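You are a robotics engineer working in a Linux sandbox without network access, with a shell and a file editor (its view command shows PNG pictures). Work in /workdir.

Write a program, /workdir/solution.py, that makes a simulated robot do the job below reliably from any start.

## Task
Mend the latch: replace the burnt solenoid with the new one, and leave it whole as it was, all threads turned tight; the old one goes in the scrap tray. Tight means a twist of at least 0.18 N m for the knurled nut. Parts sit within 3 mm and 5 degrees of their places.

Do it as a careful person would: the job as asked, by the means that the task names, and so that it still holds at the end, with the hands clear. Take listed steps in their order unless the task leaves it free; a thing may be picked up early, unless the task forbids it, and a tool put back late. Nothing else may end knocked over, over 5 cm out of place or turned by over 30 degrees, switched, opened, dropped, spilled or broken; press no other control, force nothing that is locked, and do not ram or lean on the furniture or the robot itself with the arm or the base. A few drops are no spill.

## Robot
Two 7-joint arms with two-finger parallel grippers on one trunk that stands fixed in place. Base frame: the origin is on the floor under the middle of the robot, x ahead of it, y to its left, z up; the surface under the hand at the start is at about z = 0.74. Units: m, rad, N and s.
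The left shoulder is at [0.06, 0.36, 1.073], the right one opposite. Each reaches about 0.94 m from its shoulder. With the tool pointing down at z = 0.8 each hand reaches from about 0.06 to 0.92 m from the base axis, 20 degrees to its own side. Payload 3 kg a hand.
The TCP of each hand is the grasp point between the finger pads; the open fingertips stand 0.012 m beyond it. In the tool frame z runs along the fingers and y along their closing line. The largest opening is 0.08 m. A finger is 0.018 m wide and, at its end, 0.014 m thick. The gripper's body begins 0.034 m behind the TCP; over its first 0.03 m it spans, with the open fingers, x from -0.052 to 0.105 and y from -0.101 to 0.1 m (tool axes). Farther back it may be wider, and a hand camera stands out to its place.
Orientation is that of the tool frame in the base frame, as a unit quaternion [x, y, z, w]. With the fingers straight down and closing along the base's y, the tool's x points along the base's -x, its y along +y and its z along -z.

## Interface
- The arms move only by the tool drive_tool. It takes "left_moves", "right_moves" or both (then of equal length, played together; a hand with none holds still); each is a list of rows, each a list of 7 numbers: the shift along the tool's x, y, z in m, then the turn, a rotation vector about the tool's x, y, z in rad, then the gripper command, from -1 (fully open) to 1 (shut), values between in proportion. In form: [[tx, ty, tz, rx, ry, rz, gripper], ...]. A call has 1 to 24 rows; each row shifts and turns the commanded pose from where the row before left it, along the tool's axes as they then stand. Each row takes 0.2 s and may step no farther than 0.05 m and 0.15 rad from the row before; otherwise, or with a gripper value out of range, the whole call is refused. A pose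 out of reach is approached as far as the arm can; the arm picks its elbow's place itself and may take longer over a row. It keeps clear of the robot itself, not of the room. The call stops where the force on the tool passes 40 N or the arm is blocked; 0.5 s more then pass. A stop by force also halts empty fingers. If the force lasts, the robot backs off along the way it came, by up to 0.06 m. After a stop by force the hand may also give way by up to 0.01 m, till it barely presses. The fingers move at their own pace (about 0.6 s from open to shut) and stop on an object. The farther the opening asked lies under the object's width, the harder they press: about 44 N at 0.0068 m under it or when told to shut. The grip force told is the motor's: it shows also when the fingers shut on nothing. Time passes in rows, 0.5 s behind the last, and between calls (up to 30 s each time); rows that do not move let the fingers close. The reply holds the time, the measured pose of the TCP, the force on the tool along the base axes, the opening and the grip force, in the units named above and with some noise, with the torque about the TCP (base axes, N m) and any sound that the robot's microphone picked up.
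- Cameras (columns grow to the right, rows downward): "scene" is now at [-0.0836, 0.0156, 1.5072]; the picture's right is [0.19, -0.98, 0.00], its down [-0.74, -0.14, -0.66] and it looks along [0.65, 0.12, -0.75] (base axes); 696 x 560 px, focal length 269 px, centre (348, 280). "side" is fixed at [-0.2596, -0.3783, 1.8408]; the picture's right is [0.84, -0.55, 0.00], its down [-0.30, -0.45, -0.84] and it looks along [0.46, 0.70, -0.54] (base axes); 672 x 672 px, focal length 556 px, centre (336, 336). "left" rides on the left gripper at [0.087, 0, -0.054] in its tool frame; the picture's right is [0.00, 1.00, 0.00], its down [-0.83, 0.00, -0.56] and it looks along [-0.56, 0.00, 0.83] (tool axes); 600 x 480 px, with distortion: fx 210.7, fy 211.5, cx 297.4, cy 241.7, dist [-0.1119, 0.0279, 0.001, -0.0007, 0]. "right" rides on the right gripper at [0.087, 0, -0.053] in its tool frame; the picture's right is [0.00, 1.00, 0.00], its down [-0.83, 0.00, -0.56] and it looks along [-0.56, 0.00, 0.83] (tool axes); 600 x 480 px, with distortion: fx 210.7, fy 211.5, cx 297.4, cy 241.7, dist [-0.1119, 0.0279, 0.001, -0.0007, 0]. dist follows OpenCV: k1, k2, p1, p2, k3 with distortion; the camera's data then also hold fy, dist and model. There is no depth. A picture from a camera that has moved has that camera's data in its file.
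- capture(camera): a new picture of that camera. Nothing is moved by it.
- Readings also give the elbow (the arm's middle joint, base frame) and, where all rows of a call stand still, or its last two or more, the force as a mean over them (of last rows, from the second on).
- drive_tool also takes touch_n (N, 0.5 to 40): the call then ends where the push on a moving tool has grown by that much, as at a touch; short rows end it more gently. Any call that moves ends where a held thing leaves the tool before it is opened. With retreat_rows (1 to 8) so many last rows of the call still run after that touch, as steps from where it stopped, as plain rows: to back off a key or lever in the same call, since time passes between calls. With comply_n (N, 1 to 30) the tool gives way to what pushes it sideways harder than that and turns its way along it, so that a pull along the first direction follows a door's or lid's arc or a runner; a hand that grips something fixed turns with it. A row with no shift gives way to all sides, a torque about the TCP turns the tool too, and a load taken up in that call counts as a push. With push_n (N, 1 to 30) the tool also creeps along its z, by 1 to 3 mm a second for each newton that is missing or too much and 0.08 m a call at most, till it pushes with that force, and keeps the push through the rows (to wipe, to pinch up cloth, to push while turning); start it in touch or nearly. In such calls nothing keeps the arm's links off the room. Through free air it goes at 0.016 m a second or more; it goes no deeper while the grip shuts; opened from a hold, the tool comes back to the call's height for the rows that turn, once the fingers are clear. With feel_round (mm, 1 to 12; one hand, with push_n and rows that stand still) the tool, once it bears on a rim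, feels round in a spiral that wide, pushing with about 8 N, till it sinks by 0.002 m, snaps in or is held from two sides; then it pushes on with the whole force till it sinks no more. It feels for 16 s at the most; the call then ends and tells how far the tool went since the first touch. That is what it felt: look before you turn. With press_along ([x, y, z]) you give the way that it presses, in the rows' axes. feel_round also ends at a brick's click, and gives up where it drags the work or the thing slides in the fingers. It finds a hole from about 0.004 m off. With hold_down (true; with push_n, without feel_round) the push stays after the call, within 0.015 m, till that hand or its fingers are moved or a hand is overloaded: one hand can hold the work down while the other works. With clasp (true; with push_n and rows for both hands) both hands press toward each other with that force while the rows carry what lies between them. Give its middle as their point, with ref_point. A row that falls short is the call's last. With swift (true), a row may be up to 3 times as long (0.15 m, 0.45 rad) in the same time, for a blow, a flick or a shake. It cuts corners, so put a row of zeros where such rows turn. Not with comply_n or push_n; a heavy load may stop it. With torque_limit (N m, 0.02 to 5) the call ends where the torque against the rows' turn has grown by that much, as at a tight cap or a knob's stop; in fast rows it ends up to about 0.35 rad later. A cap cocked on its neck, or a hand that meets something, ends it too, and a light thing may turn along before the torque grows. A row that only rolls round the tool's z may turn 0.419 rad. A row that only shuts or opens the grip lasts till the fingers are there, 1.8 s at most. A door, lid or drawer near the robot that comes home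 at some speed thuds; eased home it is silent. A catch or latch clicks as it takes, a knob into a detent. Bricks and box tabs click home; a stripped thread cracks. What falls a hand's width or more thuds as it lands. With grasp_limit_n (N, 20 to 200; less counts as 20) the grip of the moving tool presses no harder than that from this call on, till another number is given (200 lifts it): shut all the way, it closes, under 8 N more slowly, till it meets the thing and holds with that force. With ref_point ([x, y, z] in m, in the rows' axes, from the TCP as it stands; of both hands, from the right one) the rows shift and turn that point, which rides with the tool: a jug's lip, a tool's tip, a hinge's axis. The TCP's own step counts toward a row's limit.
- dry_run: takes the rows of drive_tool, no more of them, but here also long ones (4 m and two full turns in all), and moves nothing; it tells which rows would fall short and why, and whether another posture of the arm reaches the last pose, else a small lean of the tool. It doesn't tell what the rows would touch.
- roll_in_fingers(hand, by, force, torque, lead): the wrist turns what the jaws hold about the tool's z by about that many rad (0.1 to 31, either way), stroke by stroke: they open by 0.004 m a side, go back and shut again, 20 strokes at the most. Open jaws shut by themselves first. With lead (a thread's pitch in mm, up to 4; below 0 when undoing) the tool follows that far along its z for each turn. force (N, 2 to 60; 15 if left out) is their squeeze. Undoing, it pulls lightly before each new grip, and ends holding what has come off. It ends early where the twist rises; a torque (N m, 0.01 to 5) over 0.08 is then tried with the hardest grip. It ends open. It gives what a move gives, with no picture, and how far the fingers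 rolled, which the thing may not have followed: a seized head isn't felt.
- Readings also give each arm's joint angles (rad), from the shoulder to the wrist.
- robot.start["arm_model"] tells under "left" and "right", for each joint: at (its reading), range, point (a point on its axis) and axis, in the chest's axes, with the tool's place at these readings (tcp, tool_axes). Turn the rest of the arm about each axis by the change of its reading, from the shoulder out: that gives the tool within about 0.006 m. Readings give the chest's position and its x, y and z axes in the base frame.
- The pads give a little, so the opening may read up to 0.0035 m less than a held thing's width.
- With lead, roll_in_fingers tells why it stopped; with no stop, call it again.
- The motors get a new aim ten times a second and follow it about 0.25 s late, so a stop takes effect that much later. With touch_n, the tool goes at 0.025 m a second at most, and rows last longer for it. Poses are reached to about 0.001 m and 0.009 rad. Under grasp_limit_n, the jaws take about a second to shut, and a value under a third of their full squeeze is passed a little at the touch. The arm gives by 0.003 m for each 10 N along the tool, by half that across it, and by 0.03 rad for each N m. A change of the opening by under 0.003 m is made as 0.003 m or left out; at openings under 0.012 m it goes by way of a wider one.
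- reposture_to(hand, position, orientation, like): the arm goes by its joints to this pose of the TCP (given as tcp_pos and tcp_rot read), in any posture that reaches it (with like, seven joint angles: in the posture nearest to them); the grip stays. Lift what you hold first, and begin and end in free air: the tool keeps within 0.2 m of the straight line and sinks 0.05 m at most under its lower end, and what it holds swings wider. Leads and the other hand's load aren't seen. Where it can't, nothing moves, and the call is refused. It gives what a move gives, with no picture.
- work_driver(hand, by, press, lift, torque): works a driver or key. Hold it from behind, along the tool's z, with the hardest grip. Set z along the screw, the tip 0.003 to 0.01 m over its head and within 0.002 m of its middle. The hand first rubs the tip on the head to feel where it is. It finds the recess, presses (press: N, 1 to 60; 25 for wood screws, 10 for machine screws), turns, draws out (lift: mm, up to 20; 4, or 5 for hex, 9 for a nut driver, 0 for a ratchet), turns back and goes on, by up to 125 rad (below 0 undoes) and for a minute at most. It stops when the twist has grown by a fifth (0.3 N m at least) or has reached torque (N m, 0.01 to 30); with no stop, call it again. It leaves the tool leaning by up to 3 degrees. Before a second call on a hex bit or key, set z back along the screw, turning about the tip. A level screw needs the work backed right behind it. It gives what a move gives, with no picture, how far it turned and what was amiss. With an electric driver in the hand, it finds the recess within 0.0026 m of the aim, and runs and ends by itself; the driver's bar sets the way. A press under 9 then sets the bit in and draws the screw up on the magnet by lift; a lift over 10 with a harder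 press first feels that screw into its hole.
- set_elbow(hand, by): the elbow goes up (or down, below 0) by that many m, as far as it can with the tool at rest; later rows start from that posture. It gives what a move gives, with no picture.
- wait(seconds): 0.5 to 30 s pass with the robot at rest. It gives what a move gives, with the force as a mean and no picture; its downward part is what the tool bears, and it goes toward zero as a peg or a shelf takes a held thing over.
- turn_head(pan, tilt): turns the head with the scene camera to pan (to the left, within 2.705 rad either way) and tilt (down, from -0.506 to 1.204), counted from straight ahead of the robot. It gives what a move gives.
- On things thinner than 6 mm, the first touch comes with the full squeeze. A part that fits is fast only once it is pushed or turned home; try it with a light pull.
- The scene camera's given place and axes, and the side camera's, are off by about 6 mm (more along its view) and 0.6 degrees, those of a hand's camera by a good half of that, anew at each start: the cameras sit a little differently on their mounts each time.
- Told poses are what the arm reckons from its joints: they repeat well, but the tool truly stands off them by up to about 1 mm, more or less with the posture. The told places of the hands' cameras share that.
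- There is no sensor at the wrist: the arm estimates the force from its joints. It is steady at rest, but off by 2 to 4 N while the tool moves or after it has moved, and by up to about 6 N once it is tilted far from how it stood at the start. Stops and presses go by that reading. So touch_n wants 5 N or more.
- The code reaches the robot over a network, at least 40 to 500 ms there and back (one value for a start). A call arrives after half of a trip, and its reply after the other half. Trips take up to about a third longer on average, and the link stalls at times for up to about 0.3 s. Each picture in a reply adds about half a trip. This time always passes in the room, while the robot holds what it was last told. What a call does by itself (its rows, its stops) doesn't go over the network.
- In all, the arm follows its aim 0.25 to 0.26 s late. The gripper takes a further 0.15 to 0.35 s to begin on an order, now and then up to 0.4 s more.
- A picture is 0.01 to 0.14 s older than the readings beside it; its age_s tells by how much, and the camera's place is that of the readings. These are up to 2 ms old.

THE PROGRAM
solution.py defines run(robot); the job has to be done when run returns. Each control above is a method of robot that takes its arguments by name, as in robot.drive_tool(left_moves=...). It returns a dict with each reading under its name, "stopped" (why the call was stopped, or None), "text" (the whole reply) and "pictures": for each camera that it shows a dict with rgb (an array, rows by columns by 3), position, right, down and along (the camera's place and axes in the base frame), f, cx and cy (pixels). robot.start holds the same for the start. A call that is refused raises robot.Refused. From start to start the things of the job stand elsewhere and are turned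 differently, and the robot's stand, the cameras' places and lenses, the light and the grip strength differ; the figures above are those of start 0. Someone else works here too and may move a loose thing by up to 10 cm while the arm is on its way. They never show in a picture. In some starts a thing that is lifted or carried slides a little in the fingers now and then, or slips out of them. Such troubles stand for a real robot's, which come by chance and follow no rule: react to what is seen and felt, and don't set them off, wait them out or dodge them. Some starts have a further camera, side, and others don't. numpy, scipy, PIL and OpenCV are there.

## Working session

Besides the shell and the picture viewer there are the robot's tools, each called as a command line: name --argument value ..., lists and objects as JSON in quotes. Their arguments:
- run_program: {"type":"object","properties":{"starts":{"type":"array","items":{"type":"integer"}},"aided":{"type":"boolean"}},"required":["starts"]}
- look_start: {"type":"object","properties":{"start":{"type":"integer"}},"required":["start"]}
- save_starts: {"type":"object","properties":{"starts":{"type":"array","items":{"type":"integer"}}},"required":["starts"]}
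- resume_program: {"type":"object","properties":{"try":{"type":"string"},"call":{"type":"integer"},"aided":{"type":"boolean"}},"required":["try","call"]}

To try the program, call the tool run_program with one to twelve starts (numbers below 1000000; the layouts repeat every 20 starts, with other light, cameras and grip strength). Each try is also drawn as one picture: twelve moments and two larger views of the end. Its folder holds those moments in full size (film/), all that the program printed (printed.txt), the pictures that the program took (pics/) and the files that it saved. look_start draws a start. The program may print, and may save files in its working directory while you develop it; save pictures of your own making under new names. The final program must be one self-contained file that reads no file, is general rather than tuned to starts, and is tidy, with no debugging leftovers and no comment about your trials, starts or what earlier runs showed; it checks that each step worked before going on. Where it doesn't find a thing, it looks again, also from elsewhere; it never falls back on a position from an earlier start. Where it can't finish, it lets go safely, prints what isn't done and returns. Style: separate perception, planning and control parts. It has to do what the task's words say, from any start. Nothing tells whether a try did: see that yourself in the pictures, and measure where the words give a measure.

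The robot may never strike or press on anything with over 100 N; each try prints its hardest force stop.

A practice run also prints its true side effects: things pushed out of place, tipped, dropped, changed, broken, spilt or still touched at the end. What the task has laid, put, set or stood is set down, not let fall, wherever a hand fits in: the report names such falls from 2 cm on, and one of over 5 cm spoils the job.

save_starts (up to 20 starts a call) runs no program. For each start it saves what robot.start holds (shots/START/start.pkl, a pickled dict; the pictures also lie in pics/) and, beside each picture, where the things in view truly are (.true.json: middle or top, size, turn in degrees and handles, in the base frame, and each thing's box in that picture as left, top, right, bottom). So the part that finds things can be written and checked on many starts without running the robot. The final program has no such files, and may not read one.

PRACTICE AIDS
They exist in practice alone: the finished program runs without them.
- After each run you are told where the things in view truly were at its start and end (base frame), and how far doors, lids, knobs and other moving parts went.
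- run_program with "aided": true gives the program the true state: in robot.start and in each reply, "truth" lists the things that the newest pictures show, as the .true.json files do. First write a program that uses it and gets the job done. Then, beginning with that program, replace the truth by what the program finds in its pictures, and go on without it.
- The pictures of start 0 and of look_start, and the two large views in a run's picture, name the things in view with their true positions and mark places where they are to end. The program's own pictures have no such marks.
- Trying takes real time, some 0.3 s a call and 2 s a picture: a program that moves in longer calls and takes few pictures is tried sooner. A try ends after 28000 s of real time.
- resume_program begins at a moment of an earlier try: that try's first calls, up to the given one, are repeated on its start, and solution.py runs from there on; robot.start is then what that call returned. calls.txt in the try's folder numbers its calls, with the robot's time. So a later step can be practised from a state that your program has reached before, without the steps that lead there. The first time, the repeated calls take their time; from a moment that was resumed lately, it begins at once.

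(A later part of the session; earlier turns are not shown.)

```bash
        self.grip_nut(with_wrist("right", start, 0.5))
        for _ in range(4):
            rolled, tight = arm.tighten(6, NUT_TORQUE, PITCH)
            if tight and rolled < 0.6:
                return
        raise Trouble("the nut does not come tight")

    # Mishaps

    def attempt(self, step, tries=6):
        """Does a step, starting it over from a safe state when something goes wrong."""
        for left in reversed(range(tries)):
            try:
                return step()
            except Trouble as trouble:
                print(f"{trouble}; {'trying again' if left else 'giving up'}")
                self.let_go()
                if not left:
                    raise

    def let_go(self):
        """Puts down what is held, or notes where it was lost, and raises the hands."""
        for _ in range(2):
            if self.hold and self.hold.arm.holds(self.hold.part):
                try:
                    self.park()
                except Trouble:
                    continue
        if self.hold:
            arm, part = self.hold.arm, self.hold.part
            if arm.holds(part):
                arm.lower(TABLE)
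            self.where[part] = at_height(upright(arm.pose @ self.hold.offset), TABLE)
            self.hold = None
        for arm in self.arms.values():
            if arm.pose[2, 3] < TABLE + 0.09:
                arm.open(max(arm.gap, arm.opening + 0.012 * (arm.opening > 0.01)))
                arm.move(at_height(upright(arm.pose), TABLE + 0.1), speed=0.06)


def run(robot):
    job = Job(robot)
    steps = job.steps()
    for done, (_, step) in enumerate(steps):
        try:
            job.attempt(step)
        except (Trouble, robot.Refused) as trouble:
            if not isinstance(trouble, Trouble):
                job.let_go()
            print(f"Stopped: {trouble}. Not done: {'; '.join(name for name, _ in steps[done:])}.")
            return
    print("The latch is mended, and the burnt solenoid lies in the scrap tray.")
E
cat >> src/c_see2.py <<'E'
def plunger_ahead(view, pose):
    """A solenoid's pose with its x toward the plunger, or None where the view leaves that open."""
    back, front = plunger_signs(view, pose)
    if front > max(0.05, 3 * back):
        return pose
    return pose @ shift(rz=np.pi) if back > max(0.05, 3 * front) else None


def sits(view, part, seat, around):
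    """Whether a part shows in its seat. The nut may stand anywhere on its stud."""
    if part is OLD:
        return colour_share(view, part, seat) > 0.6
    found = fit([view], placed(part.solids, np.eye(4)), seat,
                (0.004, 0.004, 0.006 if part is NUT else 0.001, 0, 0, 0.05 * part.long), around)
    return (found.support > 0.5 and colour_share(view, part, found.pose) > 0.3 and apart(found.pose, seat) < 0.0025
            and abs(wrapped(heading(found.pose) - heading(seat))) < 0.06)


def filled(view, tray):
    """Whether something of a solenoid's size hides the tray's floor."""
    points = apply(tray, box(np.linspace(-0.04, 0.04, 21), np.linspace(-0.028, 0.028, 15), (0.02,)))
    red, green, _ = view.colours(view.pixels(points)).T
    return np.mean(red - green < 0.3 * red) > 0.1


E
python3 - <<'E'
s=open('/workdir/src/b_shapes.py').read()
s=s.replace('''def hand_solids''','''def latch_scene(parts):
    """The latch with the given parts in their seats, in its own frame."""
    return placed(LATCH_BASE, np.eye(4)) + [body for part in parts for body in placed(part.solids, SEAT[part])]


def hand_solids''')
s=s.replace('PLATE_Z = 0.013','PLATE_Z = 0.013').replace('# The latch\'s origin',"FINGERTIP = 0.012         # beyond the TCP\n\n# The latch's origin")
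open('/workdir/src/b_shapes.py','w').write(s)
E
cat > src/z_dev.py <<'E'


# ---- development tail: logging only
import pickle as _pk, time as _time, traceback as _tb
_LOG = []
def _ps(P): return None if P is None else str(np.round(P[:3,3]*1000,1).tolist())+str(np.round(np.degrees(Rotation.from_matrix(P[:3,:3]).as_euler('xyz')),1).tolist())
class _Proxy:
    def __init__(s, robot):
        s.r=robot; s.start=robot.start; s.Refused=robot.Refused; s.t=0; s.n=0; s.pics=0; s.f=open('log.txt','w'); s.truth=None
    def say(s,*a): s.f.write(' '.join(str(x) for x in a)+'\n'); s.f.flush()
    def __getattr__(s, name):
        def call(**k):
            r=getattr(s.r,name)(**k); s.n+=1
            e={kk:v for kk,v in r.items() if kk!='pictures'}
            e['pictures']={c:{**{kk:v for kk,v in p.items() if kk!='rgb'},'png':cv2.imencode('.png',np.ascontiguousarray(p['rgb']))[1]} for c,p in (r.get('pictures') or {}).items()}
            _LOG.append((name,k,e))
            side='left' if 'left_moves' in k or k.get('hand')=='left' else 'right'
            if 't' in r:
                s.t=r['t']; rows=k.get(side+'_moves')
                snd=[f'{kk}:{v}' for kk,v in r.items() if 'sound' in kk or 'hear' in kk]
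                Rm=Rotation.from_quat(r[side+'_tcp_rot']).as_matrix()*TOOL_SIGNS
                s.say(f'#{s.n} t{s.t} {name[:5]} {side[0]}',len(rows) if rows else '',{kk:v for kk,v in k.items() if 'moves' not in kk} or '',r[side+'_tcp_pos'],np.round(np.degrees(Rotation.from_matrix(Rm).as_euler('xyz')),1).tolist(),'F',r[side+'_ft_force'],'Tz',r[side+'_ft_torque'][2],'o',r[side+'_opening'],r[side+'_finger_force'],r.get('fingers rolled',''),*snd,(r['stopped'] or '')[:150])
            else: s.say(f'#{s.n} capture',k['camera'])
            if r.get('truth'):
                tr={x['name'][:7]:(x['centre'],x['yaw'],x['tilt']) for x in r['truth'] if 'centre' in x and x['name'] not in('orange t-shirt',)}
                new={n:v for n,v in tr.items() if (s.truth or {}).get(n)!=v}
                s.truth={**(s.truth or {}),**tr}
                if new: s.say('      TRUTH',new)
            return r
        return call
def _instrument(say):
    g=globals()
    def wrap(name,fmt):
        f=g[name]
        def w(*a,**k):
            r=f(*a,**k); say('    ',name,fmt(a,k,r)); return r
        g[name]=w
    wrap('fit',lambda a,k,r:f'{a[1][0][0].colour} {_ps(a[2])} -> {_ps(r.pose)} sup {r.support:.2f}'+(f' mount {_ps(r.mount)}' if len(a[0])>1 else ''))
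    wrap('in_fingers',lambda a,k,r:f'{k} {_ps(r)}')
    wrap('plunger_signs',lambda a,k,r:np.round(r,3))
    wrap('colour_share',lambda a,k,r:f'{a[1].name} {r:.2f}')
    wrap('sits',lambda a,k,r:r)
    wrap('filled',lambda a,k,r:r)
    wrap('choose_grasp',lambda a,k,r:f'{r.side} {_ps(r.offset)} {r.gap} {r.direct}')
    wrap('parking_place',lambda a,k,r:_ps(r))
    for n in ('survey','remove_nut','remove_cover','scrap_old','install','refit_nut','withdraw','locate','pick','insert','set_down','let_go','screw_on','unscrew','find_pocket'):
        def mk(n,f):
            def w(self,*a,**k):
                say('>>',n,*[x.name for x in a if isinstance(x,Part)])
                try: return f(self,*a,**k)
                except Trouble as e: say('!!',n,e); raise
            return w
        setattr(Job,n,mk(n,getattr(Job,n)))
_run=run
def run(robot):
    p=_Proxy(robot); _instrument(p.say)
    try: _run(p)
    except Exception: print(_tb.format_exc()[-1500:])
    finally: _pk.dump((robot.start,_LOG),open('log.pkl','wb'))
E
cat > build.sh <<'E'
#!/bin/bash
cd /workdir
cat src/a_head.py src/b_shapes.py src/c_see.py src/c_see2.py src/d_plan.py src/e_ctrl.py src/f_job.py > core.py
if [ "$1" = final ]; then cp core.py solution.py; else cat core.py src/z_dev.py $1 > solution.py; fi
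python3 -c "import solution" && wc -l core.py
E
chmod +x build.sh; ./build.sh; python3 t7.py | cut -c1-60; python3 -m pyflakes core.py
```

```text
1403 core.py
0 0.20s true edge behind line [-1.  3.] heaps 1 sol_top [0.0
1 0.16s true edge behind line [ 1. -3.] heaps 1 sol_top [0. 
2 0.19s true edge behind line [1. 1.] heaps 1 sol_top [0.025
6 0.20s true edge behind line [-0. -0.] heaps 1 sol_top [0. 
8 0.18s true edge behind line [-2.  2.] heaps 1 sol_top [0.0
9 0.20s true edge behind line [ 4. -3.] heaps 1 sol_top [0.0
11 0.21s true edge behind line [-1. -1.] heaps 1 sol_top [0.
13 0.38s true edge behind line [-3.  1.] heaps 1 sol_top [0.
14 0.25s true edge behind line [2. 2.] heaps 1 sol_top [0.00
16 0.37s true edge behind line [-2.  2.] heaps 1 sol_top [0.
python3.13: No module named pyflakes
```

```bash
cd /workdir && ls && ls src && cat build.sh && cat src/a_head.py src/b_shapes.py src/c_see.py
```

```text
ba0.py
body.py
build.sh
core.py
dbg.py
fit0.py
lib0.py
mont.py
pics
runs
shots
solution.py
src
start0
t1.py
t2.py
t3.py
t4.py
t5.py
t6.py
t7.py
tmp
a_head.py
b_shapes.py
c_see.py
c_see2.py
collect.py
d_plan.py
d_plan0.py
e_ctrl.py
f_job.py
z_dev.py
#!/bin/bash
cd /workdir
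cat src/a_head.py src/b_shapes.py src/c_see.py src/c_see2.py src/d_plan.py src/e_ctrl.py src/f_job.py > core.py
if [ "$1" = final ]; then cp core.py solution.py; else cat core.py src/z_dev.py $1 > solution.py; fi
python3 -c "import solution" && wc -l core.py
"""Mend the locker latch: swap its burnt solenoid for the new one and close it again.

The file has five parts: the shapes of the things, perception (pictures to poses),
planning (poses to hand targets), control (hand targets to robot calls) and the job.
A pose is a 4 x 4 matrix in the base frame; a thing's origin is the middle of its
underside and its x runs along its length.
"""
from dataclasses import dataclass

import cv2
import numpy as np
from scipy import ndimage
from scipy.spatial import ConvexHull
from scipy.spatial.transform import Rotation

TABLE = 0.74


class Trouble(Exception):
    """A step of the job could not be done."""


# ---------------------------------------------------------------------------
# Shapes
# ---------------------------------------------------------------------------

def shift(x=0.0, y=0.0, z=0.0, rx=0.0, ry=0.0, rz=0.0):
    """The pose made of a translation and a rotation vector."""
    pose = np.eye(4)
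    pose[:3, :3] = Rotation.from_rotvec([rx, ry, rz]).as_matrix()
    pose[:3, 3] = x, y, z
    return pose


def apply(pose, points):
    return np.asarray(points) @ pose[:3, :3].T + pose[:3, 3]


def heading(pose):
    return float(np.arctan2(pose[1, 0], pose[0, 0]))


def wrapped(angle):
    return (angle + np.pi) % (2 * np.pi) - np.pi


def at_height(pose, z):
    return shift(z=z - pose[2, 3]) @ pose


def upright(pose, angle=None):
    """The pose without its lean, and with another heading if one is given."""
    return shift(*pose[:3, 3], rz=heading(pose) if angle is None else angle)


def apart(one, other):
    """Level distance between two poses."""
    return float(np.linalg.norm(one[:2, 3] - other[:2, 3]))


class Solid:
    """A convex body of one colour, with sample points along its edges."""

    def __init__(self, colour, corners, spacing=0.0025):
        self.colour = colour
        self.corners = np.array(corners, float)
        hull = ConvexHull(self.corners)
        self.planes = np.unique(hull.equations.round(7), axis=0)
        samples = []
        for face, neighbours in enumerate(hull.neighbors):
            for opposite, other in enumerate(neighbours):
                normals = hull.equations[[face, other], :3]
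                if other < face or normals[0] @ normals[1] > 0.9999:
                    continue
                a, b = self.corners[np.delete(hull.simplices[face], opposite)]
                length = np.linalg.norm(b - a)
                count = int(length / spacing)
                samples += [(a + (b - a) * (k + 0.5) / count, (b - a) / length, *normals)
                            for k in range(count)]
        self.samples = np.array(samples).reshape(-1, 4, 3)

    def outline(self, eye):
        """Points and directions of the edges that bound the body as seen from eye."""
        facing = np.einsum("nkd,nd->nk", self.samples[:, 2:], eye - self.samples[:, 0]) > 0
        rim = self.samples[facing[:, 0] != facing[:, 1]]
        return rim[:, 0], rim[:, 1]

    def entry(self, eye, rays):
        """The multiple of each ray at which it enters the body (inf for a miss)."""
        speed = rays @ self.planes[:, :3].T
        height = self.planes[:, :3] @ eye + self.planes[:, 3]
        crossing = -height / np.where(abs(speed) < 1e-12, 1e-12, speed)
        enter = np.where(speed < 0, crossing, -np.inf).max(axis=1)
        leave = np.where(speed >= 0, crossing, np.inf).min(axis=1)
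        return np.where((enter < leave) & (leave > 0), enter, np.inf)


def box(xs, ys, zs):
    return [(x, y, z) for x in xs for y in ys for z in zs]


def slab(length, width, bottom, top):
    return box((-length / 2, length / 2), (-width / 2, width / 2), (bottom, top))


def drum(radius, bottom, top, sides=32):
    angles = np.arange(sides) * 2 * np.pi / sides
    return [(radius * np.cos(a), radius * np.sin(a), z) for a in angles for z in (bottom, top)]


def rounded(length, width, bottom, top, radius):
    """A slab with all its edges rounded."""
    ways = np.array([way for way in box(*[(-1, 0, 1)] * 3) if any(way)], float)
    ways *= radius / np.linalg.norm(ways, axis=1, keepdims=True)
    core = slab(length - 2 * radius, width - 2 * radius, bottom + radius, top - radius)
    return [np.add(corner, way) for corner in core for way in ways]


def solenoid_solids(colour):
    return (Solid(colour, rounded(0.034, 0.022, 0.002, 0.0235, 0.004), 0.002),
            Solid("steel", box((-0.020, -0.018), (-0.012, 0.012), (0, 0.024)), 0.002),
            Solid("steel", box((0.018, 0.020), (-0.012, 0.012), (0, 0.024)), 0.002))


@dataclass(frozen=True, eq=False)
class Part:
    """A loose thing. Its first solid is the one it is recognised by."""
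    name: str
    solids: tuple
    length: float
    width: float
    height: float
    grasp_z: float = 0.0      # of the TCP over the underside
    jaw_gap: float = 0.0      # opening of the jaws on the way to it

    @property
    def colour(self):
        return self.solids[0].colour

    @property
    def long(self):
        """Whether its heading matters."""
        return self.length > self.width


NUT = Part("nut", (Solid("black", drum(0.0125, 0.0045, 0.016), 0.002),), 0.026, 0.026, 0.016, 0.0145, 0.042)
COVER = Part("cover", (Solid("green", slab(0.136, 0.052, 0, 0.032)),), 0.136, 0.052, 0.032, 0.024, 0.08)
NEW = Part("new solenoid", solenoid_solids("blue"), 0.040, 0.024, 0.024, 0.024, 0.042)
OLD = Part("burnt solenoid", solenoid_solids("brown"), 0.040, 0.024, 0.024, 0.024, 0.042)
TRAY = Part("scrap tray", (Solid("red", slab(0.110, 0.085, 0, 0.025), 0.005),), 0.110, 0.085, 0.025)

FINGERTIP = 0.012         # beyond the TCP

# The latch's origin is on the table under its stud; its x runs from the pocket to the stud.
PLATE_Z = 0.013
STUD_Z = 0.054
LATCH_BASE = (Solid("dark", slab(0.200, 0.084, 0, 0.0097), 0.004),
              Solid("steel", slab(0.176, 0.060, 0.010, PLATE_Z), 0.004))
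LATCH_RIM = Solid("steel", slab(0.128, 0.044, PLATE_Z, 0.023), 1.0)
SEAT = {NEW: shift(x=-0.038, z=PLATE_Z), OLD: shift(x=-0.038, z=PLATE_Z),
        COVER: shift(z=PLATE_Z), NUT: shift(z=PLATE_Z + COVER.height)}


def placed(solids, pose):
    """A scene is a list of (solid, pose)."""
    return [(solid, pose) for solid in solids]


def latch_scene(parts):
    """The latch with the given parts in their seats, in its own frame."""
    return placed(LATCH_BASE, np.eye(4)) + [body for part in parts for body in placed(part.solids, SEAT[part])]


def hand_solids(opening):
    """Fingers and palm, as far as they hide things from the hand's camera.

    The hand's frame is upright: its origin is the TCP, its z runs from the fingertips to
    the wrist, and its camera looks along x.
    """
    half = opening / 2 - 0.001
    solids = [Solid("hand", box((-0.03, 0.06), (-0.11, 0.11), (0.038, 0.06)), 1.0)]
    for side in (-1, 1):
        pad = box((-0.011, 0.011), (side * half, side * (half + 0.018)), (-0.011, 0.008))
        link = (box((-0.011, 0.011), (side * (half + 0.004), side * (half + 0.021)), (0.0, 0.006))
                + box((-0.014, 0.014), (side * (half + 0.016), side * (half + 0.045)), (0.04,)))
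        solids += [Solid("hand", pad, 1.0), Solid("hand", link, 1.0)]
    return solids


# ---------------------------------------------------------------------------
# Perception
# ---------------------------------------------------------------------------

# How each colour stands out, as weights on red, green and blue. Where two colours
# meet, the one listed first shows the edge.
CONTRAST = {"blue": (-0.6, -0.4, 1.0), "green": (-0.6, 1.0, -0.4), "red": (1.0, -0.5, -0.5),
            "black": (-0.3, -0.4, -0.3), "brown": (-0.2, -0.4, -0.4), "dark": (-0.4, -0.4, -0.2)}
VIVID = ("blue", "green", "red")


class View:
    """A picture with its camera. Colours are scaled so that the table is about (1, 1, 1)."""

    def __init__(self, picture, mount=np.eye(4), camera_to_hand=None, opening=0.08):
        self.told = camera_pose(picture)
        self.pose = self.told @ mount
        self.hand = None if camera_to_hand is None else self.told @ camera_to_hand
        self.hides = [] if self.hand is None else placed(hand_solids(opening), self.hand)
        self.focal = np.array([picture["f"], picture.get("fy", picture["f"])], float)
        self.centre = np.array([picture["cx"], picture["cy"]], float)
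        self.dist = np.array(picture.get("dist", np.zeros(5)), float)
        image = np.asarray(picture["rgb"], np.float32)
        some = image[::4, ::4].reshape(-1, 3)
        pale = some[some.min(axis=1) >= np.median(some.min(axis=1))]
        self.image = image / np.maximum(np.median(pale, axis=0), 1.0)
        self.size = np.array(image.shape[1::-1])

    @property
    def eye(self):
        return self.pose[:3, 3]

    def pixels(self, points, pose=None):
        """Where points show; those far off the axis or behind the camera go out of the picture."""
        local = apply(np.linalg.inv(self.pose if pose is None else pose), points)
        x, y = (local[..., k] / np.maximum(local[..., 2], 1e-4) for k in (0, 1))
        k1, k2, p1, p2, k3 = self.dist
        r = np.minimum(x * x + y * y, 6.0)
        gain = 1 + r * (k1 + r * (k2 + r * k3))
        bent = np.stack([x * gain + 2 * p1 * x * y + p2 * (r + 2 * x * x),
                         y * gain + 2 * p2 * x * y + p1 * (r + 2 * y * y)], axis=-1)
        return bent * self.focal + self.centre

    def shows(self, pixels, border=3):
        return np.all((pixels > border) & (pixels < self.size - 1 - border), axis=-1)

    def on_level(self, pixel, z):
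        """The point at height z that a pixel shows, or None."""
        matrix = np.array([[self.focal[0], 0, self.centre[0]], [0, self.focal[1], self.centre[1]], [0, 0, 1]])
        flat = cv2.undistortPoints(np.array([[pixel]], float), matrix, self.dist)[0, 0]
        ray = self.pose[:3, :3] @ np.append(flat, 1.0)
        return self.eye + ray * (z - self.eye[2]) / ray[2] if ray[2] < -0.1 else None

    def colours(self, pixels):
        """The picture's colours at an array of pixels."""
        where = np.moveaxis(pixels[..., ::-1], -1, 0)
        return np.stack([ndimage.map_coordinates(self.image[..., k], where, order=1, mode="nearest")
                         for k in range(3)], axis=-1)

    def first_hit(self, scene, points):
        """On the ray to each point: the first colour met, and the share of the way at which it is met."""
        scene = list(scene) + self.hides
        shares = [np.full(len(points), 1e9)]
        for solid, pose in scene:
            shares.append(solid.entry(apply(np.linalg.inv(pose), self.eye), (points - self.eye) @ pose[:3, :3]))
        names = np.array(["table"] + [solid.colour for solid, _ in scene])
        return names[np.argmin(shares, axis=0)], np.min(shares, axis=0)


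def camera_pose(picture):
    pose = np.eye(4)
    pose[:3, :3] = Rotation.from_matrix(np.c_[picture["right"], picture["down"], picture["along"]]).as_matrix()
    pose[:3, 3] = picture["position"]
    return pose


def looks(colour, rgb):
    """Which of an array of table-scaled colours pass for the named one."""
    red, green, blue = np.moveaxis(rgb, -1, 0)
    light = rgb.max(axis=-1)
    if colour == "blue":
        return (blue - red > 0.33 * light + 0.06) & (blue - green > 0.15 * light + 0.03)
    if colour == "green":
        return (green - red > 0.22 * light + 0.03) & (green - blue > 0.10 * light + 0.02)
    if colour == "red":
        return (red - green > 0.36 * light + 0.03) & (green - blue < 0.19 * (red - blue))
    if colour == "brown":
        return (red - green > 0.08 * light + 0.005) & (red - green < 0.4 * light) & (light < 0.65)
    if colour == "black":
        return (light < 0.45) & (light - rgb.min(axis=-1) < 0.1)
    return (light > 0.42) & (light - rgb.min(axis=-1) < 0.2 * light)


def blobs(view, part, z=TABLE):
    """Rough poses (score, pose) for each patch of the part's colour that has its outline, best first."""
    corners = part.solids[0].corners
    mask = looks(part.colour, cv2.GaussianBlur(view.image, (0, 0), 0.8))
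    contours, _ = cv2.findContours(mask.astype(np.uint8), cv2.RETR_LIST, cv2.CHAIN_APPROX_NONE)
    found = []
    for contour in contours:
        if cv2.contourArea(contour, oriented=True) > -12:
            continue
        rim = np.concatenate([contour[:, 0] + step for step in ((0.5, 0), (-0.5, 0), (0, 0.5), (0, -0.5))])
        patch = cv2.convexHull(rim.astype(np.float32))
        area, middle = polygon_measures(patch)
        spot = view.on_level(middle, z + part.height / 2)
        if spot is None or cv2.contourArea(contour) < 0.4 * area:
            continue
        best = (0.0, None)
        for angle in np.arange(0, np.pi, np.pi / 24) if part.long else [0.0]:
            pose = shift(spot[0], spot[1], z, rz=angle)
            shape = cv2.convexHull(view.pixels(apply(pose, corners)).astype(np.float32))
            size, centre = polygon_measures(shape)
            if not 0.3 < area / max(size, 1e-6) < 3:
                break
            common = cv2.intersectConvexConvex(patch, (shape + middle - centre).astype(np.float32))[0]
            score = common / (area + size - common)
            drawn = view.on_level(centre, z + part.height / 2)
            if drawn is not None and best[0] < score <= 1:
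                pose[:2, 3] += (spot - drawn)[:2]
                best = (score, pose)
        if best[1] is not None:
            found.append(best)
    return sorted(found, key=lambda pair: -pair[0])


def polygon_measures(polygon):
    moments = cv2.moments(polygon)
    area = max(moments["m00"], 1e-9)
    return area, np.array([moments["m10"], moments["m01"]]) / area


def expected_edges(view, scene, around):
    """The scene's visible colour edges: points, pixels, normals in the picture, contrast along them."""
    points, along = [], []
    for solid, pose in scene:
        rim, directions = solid.outline(apply(np.linalg.inv(pose), view.eye))
        points.append(apply(pose, rim))
        along.append(directions @ pose[:3, :3].T)
    points, along = np.concatenate(points), np.concatenate(along)
    rays = points - view.eye
    reach = np.linalg.norm(rays, axis=1, keepdims=True)
    aside = np.cross(rays, along)
    aside *= 1.5 * reach / view.focal[0] / np.maximum(np.linalg.norm(aside, axis=1, keepdims=True), 1e-9)
    everything = list(scene) + list(around)
    ahead, behind = (view.first_hit(everything, points + sign * aside)[0] for sign in (1, -1))
    bare = view.first_hit(everything, points)[1] > 1 - 0.0004 / reach[:, 0]
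    contrast = np.zeros((len(points), 3))
    for colour, weights in reversed(CONTRAST.items()):
        usable = (ahead != behind) & (((ahead != "hand") & (behind != "hand")) | (colour in VIVID))
        contrast[usable & (ahead == colour)] = weights
        contrast[usable & (behind == colour)] = np.negative(weights)
    pixels = view.pixels(points)
    keep = bare & contrast.any(axis=1) & view.shows(pixels, 8)
    points, along, aside, pixels, contrast = (a[keep] for a in (points, along, aside, pixels, contrast))
    normals = (view.pixels(points + 1e-4 * along) - pixels)[:, ::-1] * (1, -1)
    normals *= np.sign(np.sum(normals * (view.pixels(points + aside) - pixels), axis=1, keepdims=True))
    return points, pixels, normals / np.maximum(np.linalg.norm(normals, axis=1, keepdims=True), 1e-12), contrast


def match_edges(view, scene, around, span):
    """Looks for each expected edge within span pixels: points, found pixels, normals, number expected."""
    points, pixels, normals, contrast = expected_edges(view, scene, around)
    steps = np.arange(-span - 2, span + 2.01, 0.5)
    tangents = normals[:, ::-1] * (1, -1)
    grid = (pixels[:, None, None] + steps[:, None, None] * normals[:, None, None]
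            + np.array([-1.0, 0.0, 1.0])[:, None] * tangents[:, None, None])
    profile = np.einsum("nskc,nc->ns", view.colours(grid), contrast) / 3
    slope = 2 * ndimage.gaussian_filter1d(profile, 1.6, axis=1, order=1, mode="nearest")
    peak = np.argmax((slope * (1 - 0.3 * (steps / span) ** 2))[:, 4:-4], axis=1) + 4
    rows = np.arange(len(peak))
    for _ in range(2):
        peak += np.argmax(np.stack([slope[rows, peak + k] for k in (-1, 0, 1)]), axis=0) - 1
    before, top, after = (slope[rows, peak + k] for k in (-1, 0, 1))
    offset = steps[peak] + 0.25 * (before - after) / np.minimum(before - 2 * top + after, -1e-9)
    good = (top > 0.02) & (top >= before) & (top >= after)
    return points[good], (pixels + offset[:, None] * normals)[good], normals[good], len(points)


@dataclass
class Fit:
    pose: np.ndarray
    mount: np.ndarray     # the correction of the camera's told pose
    support: float        # the share of the expected edges that the pictures show


def fit(views, scene, pose, slack, around=(), mount_slack=(0,) * 6, spans=(12, 6, 3, 2)):
    """Fits the pose of a scene, given in its own frame, to the edges in the views.

    slack and mount_slack tell how far the scene and the camera's mount may be off, along
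    and about their own axes; the views are left with the corrected mount.
    """
    scale = np.array([*slack, *mount_slack], float)
    free = np.flatnonzero(scale)
    cameras = [view.pose for view in views]
    state = np.zeros(12)

    def misses(state, matches):
        body, mount = pose @ shift(*state[:6]), shift(*state[6:])
        return np.concatenate([np.sum((view.pixels(apply(body, points), camera @ mount) - pixels) * normals, axis=1)
                               for view, camera, (points, pixels, normals) in zip(views, cameras, matches)])

    for span in spans:
        body = pose @ shift(*state[:6])
        matches, expected = [], 0
        for view in views:
            points, pixels, normals, count = match_edges(view, [(s, body @ p) for s, p in scene], around, span)
            matches.append((apply(np.linalg.inv(body), points), pixels, normals))
            expected += count
        miss = misses(state, matches)
        slopes = np.stack([(misses(state + 1e-3 * scale * np.eye(12)[k], matches) - miss) * 1e3 for k in free], 1)
        step = np.zeros(len(free))
        for tolerance in np.geomspace(span, max(0.15 * span, 0.5), 6):
            weighted = slopes.T / (1 + ((miss + slopes @ step) / tolerance) ** 2)
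            step = -np.linalg.solve(weighted @ slopes + np.eye(len(free)), weighted @ miss + state[free] / scale[free])
        state[free] += step * scale[free]
        for view, camera in zip(views, cameras):
            view.pose = camera @ shift(*state[6:])
    close = np.count_nonzero(abs(misses(state, matches)) < 1.2)
    return Fit(pose @ shift(*state[:6]), np.linalg.inv(views[0].told) @ views[0].pose, close / max(expected, 12))
```

```bash
cd /workdir && cat src/c_see2.py src/d_plan.py
```

```text
def colour_share(view, part, pose, around=()):
    """The share of the part's top that shows in its colour, were it at this pose."""
    spread = [np.linspace(-0.3, 0.3, 7) * size for size in (part.length, part.width)]
    points = apply(pose, box(*spread, (part.height,)))
    pixels = view.pixels(points)
    seen = view.shows(pixels) & (view.first_hit(around, points)[1] > 0.99)
    return float(looks(part.colour, view.colours(pixels[seen])).mean()) if seen.sum() > 10 else 0.0


def plunger_signs(view, pose):
    """How strongly a rod shows off the back and the front end of a solenoid."""
    signs = []
    for end in (-1, 1):
        points = box(end * np.linspace(0.024, 0.031, 8), np.linspace(-0.005, 0.005, 21), (0.012,))
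        points = apply(pose, points)
        light = view.colours(view.pixels(points)).mean(axis=-1).reshape(8, 21)
        bare = (view.first_hit(placed(NEW.solids, pose), points)[1] > 1).reshape(8, 21).all(axis=1)
        sides = np.stack([light[:, :2].mean(axis=1), light[:, -2:].mean(axis=1)])[..., None]
        ridge = np.maximum(np.maximum(light - sides.max(axis=0), sides.min(axis=0) - light), 0)
        signs.append(float(np.median(ridge[bare, 4:-4], axis=0).max()) if bare.sum() >= 3 else np.nan)
    return signs


class Bench:
    """What a picture from high up tells of the table: its outline, and what else stands on it."""

    CELL = 0.005

    def __init__(self, view, latch, known):
        xs = latch[0, 3] + np.arange(-0.3, 0.5, self.CELL)
        ys = latch[1, 3] + np.arange(-0.55, 0.45, self.CELL)
        points = np.array(box(xs, ys, (TABLE,)))
        shape = len(xs), len(ys)
        places = points[:, :2].reshape(*shape, 2)
        pixels = view.pixels(points)
        rgb = view.colours(pixels).reshape(*shape, 3)
        met = view.first_hit(known, points)[0].reshape(shape)
        seen = view.shows(pixels).reshape(shape) & (met != "hand")
        bare = seen & looks("table", rgb)
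        other = seen & ~bare & ~ndimage.binary_dilation(seen & (met != "table"), iterations=4)

        printed = (other & ndimage.binary_fill_holes(bare | ~seen & (met == "hand"))
                   & (looks("green", rgb) | looks("black", rgb)) & (places[..., 0] > latch[0, 3] + 0.08))
        self.leaflet = leaflet_body(view, places[ndimage.binary_opening(printed, np.ones((2, 2)))], xs[-1])

        steepness = np.hypot(*np.gradient(ndimage.gaussian_filter(np.log(rgb.mean(axis=-1) + 0.05), 0.7)))
        before = apply(np.linalg.inv(self.leaflet[1]), points)[:, 0].reshape(shape) < 0
        labels, _ = ndimage.label(bare & before & (steepness < 0.06))
        if not labels.any():
            raise Trouble("the table does not show")
        self.edges = ConvexHull(places[labels == np.argmax(np.bincount(labels[labels > 0]))]).equations

        inside = self.inset(points).reshape(shape) > 0.02
        labels, count = ndimage.label(ndimage.binary_opening(other & inside, iterations=2))
        heaps = [places[labels == k] for k in range(1, count + 1)]
        self.heaps = [(Solid("other", [(*p, z) for p in heap for z in (TABLE, TABLE + 0.06)], 1.0), np.eye(4))
                      for heap in heaps if len(heap) > 150]

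    def inset(self, points):
        """How far points lie within the table's outline."""
        return -(points[..., :2] @ self.edges[:, :2].T + self.edges[:, 2]).max(axis=-1)

    def allows(self, view, pose):
        """Whether what a view seems to show at this pose is on the table, and not the leaflet's print."""
        middle = apply(pose, [(0, 0, 0.012)])
        beyond = apply(np.linalg.inv(self.leaflet[1]), middle)[0, 0]
        return (self.inset(middle)[0] > -0.03 - max(beyond, 0) and beyond < 0.12
                and view.first_hit([self.leaflet], middle)[0][0] != "other")


def leaflet_body(view, marks, farthest):
    """The space taken by the leaflet, which leans back from the table; marks are where its print seems to lie."""
    best = (-1.0, shift(farthest, 0, TABLE), 1.0)
    for angle in np.radians(np.arange(-35, 35.1, 1.5)) if len(marks) > 20 else ():
        turn = shift(z=TABLE, rz=angle)
        depth, side = (marks @ turn[:2, :2]).T
        ends = np.percentile(side[depth < depth.min() + 0.12], (2, 98))
        depths = depth.min() + np.arange(-0.1, 0.005, 0.002)
        middle = ends.mean()
        lines = apply(turn, box(depths, middle + np.linspace(-0.15, 0.15, 31), (0,)))
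        light = np.log(view.colours(view.pixels(lines)).mean(axis=-1) + 0.05).reshape(len(depths), -1)
        step = abs(np.median(light[2:] - light[:-2], axis=1))
        if step.max() > best[0]:
            foot = depths[np.argmax(step > 0.7 * step.max())]
            best = (step.max(), turn @ shift(foot, middle), max(0.26, np.ptp(ends) / 2 + 0.04))
    _, pose, half = best
    return Solid("other", box((0.0, 1.0), (-half, half), (-0.005,)) + box((0.19, 1.0), (-half, half), (0.27,)), 9.0), pose


def depth_in(body, points):
    """How deep points lie in a placed solid; below zero, about how far they are from it."""
    solid, pose = body
    return -(apply(np.linalg.inv(pose), points) @ solid.planes[:, :3].T + solid.planes[:, 3]).max(axis=-1)


def sight(view, part, guess, around, bench):
    """The pose of a part that lies in view, at the guess or elsewhere, or None."""
    model = placed(part.solids, np.eye(4))
    rough = [pose for score, pose in blobs(view, part, guess[2, 3]) if score > 0.35 and bench.allows(view, pose)]
    best, found = 0.5, None
    for pose in [guess] + rough[:3]:
        trial = fit([view], model, pose, (0.01, 0.01, 0, 0, 0, 0.2 * part.long), around)
        if trial.support > best and colour_share(view, part, trial.pose, around) > 0.3:
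            best, found = trial.support + 0.05, trial.pose
    if found is not None and abs(wrapped(heading(found) - heading(guess))) > np.pi / 2:
        found = found @ shift(rz=np.pi)
    return found


def in_fingers(view, part, offset, around, resting=False):
    """The pose of a held part in the hand's frame, or None; it may have slid between the pads unless it rests."""
    free = 0.0 if resting else 1.0
    found = fit([view], placed(part.solids, np.eye(4)), view.hand @ offset,
                (0.006, 0.002, 0.006 * free, 0, 0.1 * free, 0.01 * part.long), around)
    return np.linalg.inv(view.hand) @ found.pose if found.support > 0.45 else None


def plunger_ahead(view, pose):
    """A solenoid's pose with its x toward the plunger, or None where the view leaves that open."""
    back, front = plunger_signs(view, pose)
    if front > max(0.05, 3 * back):
        return pose
    return pose @ shift(rz=np.pi) if back > max(0.05, 3 * front) else None


def sits(view, part, seat, around):
    """Whether a part shows in its seat. The nut may stand anywhere on its stud."""
    if part is OLD:
        return colour_share(view, part, seat) > 0.6
    found = fit([view], placed(part.solids, np.eye(4)), seat,
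                (0.004, 0.004, 0.006 if part is NUT else 0.001, 0, 0, 0.05 * part.long), around)
    return (found.support > 0.5 and colour_share(view, part, found.pose) > 0.3 and apart(found.pose, seat) < 0.0025
            and abs(wrapped(heading(found.pose) - heading(seat))) < 0.06)


def filled(view, tray):
    """Whether something of a solenoid's size hides the tray's floor."""
    points = apply(tray, box(np.linspace(-0.04, 0.04, 21), np.linspace(-0.028, 0.028, 15), (0.02,)))
    red, green, _ = view.colours(view.pixels(points)).T
    return np.mean(red - green < 0.3 * red) > 0.1


# ---------------------------------------------------------------------------
# Planning
# ---------------------------------------------------------------------------

SIDE = {"left": 1, "right": -1}
SHOULDER = {side: np.array([0.06, 0.36 * sign]) for side, sign in SIDE.items()}
REST = {side: shift(0.36, 0.40 * sign, 1.08) for side, sign in SIDE.items()}
WRIST_MIDDLE = np.pi / 4          # by which the middle of the last joint's range points inward
WRIST_RANGE = np.radians(150)
CAMERA_BEHIND = 0.087
CARRY_HEIGHT = 0.04               # of what moves, over the table
LATCH_BLOCKS = (Solid("other", slab(0.200, 0.084, 0, 0.010), 1.0), Solid("other", slab(0.176, 0.060, 0, PLATE_Z), 1.0),
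                Solid("other", slab(0.128, 0.044, 0, 0.023), 1.0), Solid("other", slab(0.012, 0.012, 0, STUD_Z), 1.0))


def bearing(side, pose):
    x, y = pose[:2, 3] - SHOULDER[side]
    return float(np.arctan2(y, x))


def wrist_angle(side, pose):
    """How far the last joint is from the middle of its range at a hand pose."""
    return wrapped(heading(pose) - bearing(side, pose) + SIDE[side] * WRIST_MIDDLE)


def with_wrist(side, pose, angle):
    """The hand pose at the same place that has this wrist angle."""
    return upright(pose, heading(pose) + angle - wrist_angle(side, pose))


def wrist_turn(side, start, goal, wrist):
    """The turn about the vertical between two hand poses that stays within the wrist's range."""
    return wrist_angle(side, goal) - wrist + bearing(side, goal) - bearing(side, start)


def comfortable(side, pose):
    return 0.25 < np.linalg.norm(pose[:2, 3] - SHOULDER[side]) < 0.785 and abs(wrist_angle(side, pose)) < WRIST_RANGE


def extent(part):
    """Half the length and half the width of a part; a solenoid's plunger counts at both ends."""
    return part.length / 2 + (0.012 if part in (NEW, OLD) else 0), part.width / 2


def block(part):
    length, width = extent(part)
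    return Solid("other", slab(2 * length, 2 * width, 0, part.height), 1.0)


def footprint(part):
    return np.array(box(*(np.linspace(-half, half, int(half / 0.007) + 2) for half in extent(part)), (0,)))


def finger_points(gap):
    return np.array([(x, side * (gap / 2 + out * share), z) for z, out in ((-0.012, 0.014), (0.002, 0.019), (0.018, 0.03))
                     for x in (-0.009, 0.009) for side in (-1, 1) for share in (0, 0.5, 1)])


def hand_points(gap):
    """Points on the underside of the hand: fingers, palm and camera."""
    palm = box(np.linspace(-0.052, 0.052, 9), np.linspace(-0.101, 0.101, 17), (0.034,))
    camera = box(np.linspace(-0.105, -0.064, 4), np.linspace(-0.04, 0.04, 7), (0.034,))
    return np.vstack([finger_points(gap), palm, camera])


def room(points, bodies):
    """The least distance of points (in the last but one axis) from placed solids."""
    return np.min([-depth_in(body, points).max(axis=-1) for body in bodies], axis=0)


def cleared(pose, points, bodies, margin=0.012):
    """The pose, raised as far as its points need to keep the margin from the bodies."""
    lift = TABLE + CARRY_HEIGHT - apply(pose, points)[:, 2].min()
    for solid, place in bodies:
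        heights = apply(np.linalg.inv(place) @ pose, points) @ solid.planes[:, :3].T + solid.planes[:, 3]
        lift = max(lift, ((margin - heights) / np.maximum(solid.planes[:, 2], 1e-6)).min(axis=1).max())
    return shift(z=max(lift, 0.0)) @ pose


def route(start, goal, turn, points, bodies, stride):
    """Hand poses from start to goal that pass low over what lies between."""
    count = int(np.ceil(max(apart(start, goal) / stride, abs(turn) / 0.14, 1)))
    poses = [cleared(shift(*(start[:3, 3] + share * (goal[:3, 3] - start[:3, 3])), rz=heading(start) + share * turn),
                     points, bodies) for share in np.linspace(0, 1, count + 1)]
    if count == 1 and apart(start, goal) < 0.01:
        return [goal]
    straight = np.linspace(start[2, 3], goal[2, 3], count + 1)
    lifted = np.array([pose[2, 3] for pose in poses])
    lifted = np.maximum(straight, ndimage.maximum_filter1d(np.where(lifted > straight + 1e-6, lifted, 0), 3))
    poses = [at_height(pose, z) for pose, z in zip(poses, lifted)]
    return poses[int(lifted[0] < straight[0] + 1e-6):] + [goal] * int(lifted[-1] > straight[-1] + 1e-6)


def viewpoint(side, part, pose, now, points, bodies, shun=None):
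    """A hand pose from which the camera looks down on a part, with little turning; not the heading shun."""
    ahead = max(CAMERA_BEHIND - 0.005 - part.length / 2, 0.02)
    options = []
    for turn in np.arange(8) * np.pi / 4:
        angle = (heading(pose) if part.long else heading(now)) + turn
        hand = cleared(upright(pose, angle) @ shift(x=ahead, z=part.height + 0.065), points, bodies)
        cost = (abs(wrist_turn(side, now, hand, wrist_angle(side, now))) / np.pi + 20 * hand[2, 3]
                + part.long * abs(np.sin(turn)) + 100 * (not comfortable(side, hand))
                + 3 * (shun is not None and abs(wrapped(angle - shun)) < 1.2))
        options.append((cost, hand))
    return min(options, key=lambda option: option[0])[1]


@dataclass
class Grasp:
    side: str
    offset: np.ndarray    # the part's pose in the hand's frame
    gap: float
    direct: bool          # whether the part can go to its goal in this grasp


def choose_grasp(part, pose, side, goals, bodies, leaflet):
    """The roomiest grasp from above; if there is one with room enough, one in which that arm reaches a goal."""
    options = []
    for turn in (0, np.pi) if part.long else np.arange(12) * np.pi / 6:
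        for gap, higher in ((part.jaw_gap, 0), (part.width + 0.009, 0), (part.width + 0.009, 0.004)):
            offset = shift(z=-part.grasp_z - higher, rz=turn)
            hand = upright(pose) @ np.linalg.inv(offset)
            points = apply(hand, hand_points(gap))
            space = min(room(points, bodies) / 0.003, room(points, [leaflet]) / 0.02 + 0.5, 1)
            for arm in (arm for arm in SIDE if comfortable(arm, hand)):
                direct = arm == side and (not part.long or any(comfortable(arm, goal @ np.linalg.inv(offset))
                                                               for goal in goals))
                ease = -0.05 * abs(wrist_angle(arm, hand)) - 0.2 * (gap != part.jaw_gap) - 20 * higher
                options.append((space + 0.9 * direct + 0.2 * (arm == side) + ease, Grasp(arm, offset, gap, direct)))
    if not options:
        raise Trouble(f"the {part.name} is out of reach")
    return max(options, key=lambda option: option[0])[1]


def parking_place(part, side, offset, now, seat, bodies, bench):
    """A free place on the table for a held part, from which the right arm can take it to its seat."""
    spots = np.array(box(seat[0, 3] + np.arange(-0.16, 0.24, 0.02), seat[1, 3] + np.arange(-0.4, 0.3, 0.02), (TABLE,)))
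    spots = spots[bench.inset(spots) > 0.03]
    options = []
    for turn in np.arange(-3, 5) * np.pi / 4:
        rotation = shift(rz=heading(seat) + turn)
        hand = upright(rotation @ np.linalg.inv(offset))
        again = rotation @ shift(z=part.grasp_z)
        ground = np.vstack([apply(rotation, footprint(part)), apply(again, finger_points(part.jaw_gap)[:12])])
        ground = spots[:, None] + ground * (1, 1, 0) + (0, 0, 0.002)
        whole = spots[:, None] + apply(hand, hand_points(part.jaw_gap))
        space = np.min([bench.inset(ground).min(axis=1) / 0.07, room(ground, bodies) / 0.04,
                        room(whole, [bench.leaflet]) / 0.07, room(whole, bodies) / 0.003], axis=0)
        merit = np.minimum(space, 1) - np.linalg.norm(spots[:, :2] - now[:2, 3], axis=1) - 0.08 * abs(turn)
        for k in np.argsort(-merit)[:200]:
            if space[k] > 0.1 and comfortable(side, shift(*spots[k]) @ hand):
                options.append((merit[k] + comfortable("right", shift(*spots[k]) @ again), shift(*spots[k]) @ rotation))
    if not options:
        raise Trouble(f"there is no room to put the {part.name} down")
    return max(options, key=lambda option: option[0])[1]


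def tray_places(tray):
    """Poses of a solenoid in the tray: in its middle, and aslant to leave room for plunger and fingers."""
    return [tray @ shift(z=0.004, rz=np.radians(angle)) for angle in (55, 125, 235, 305)]
```

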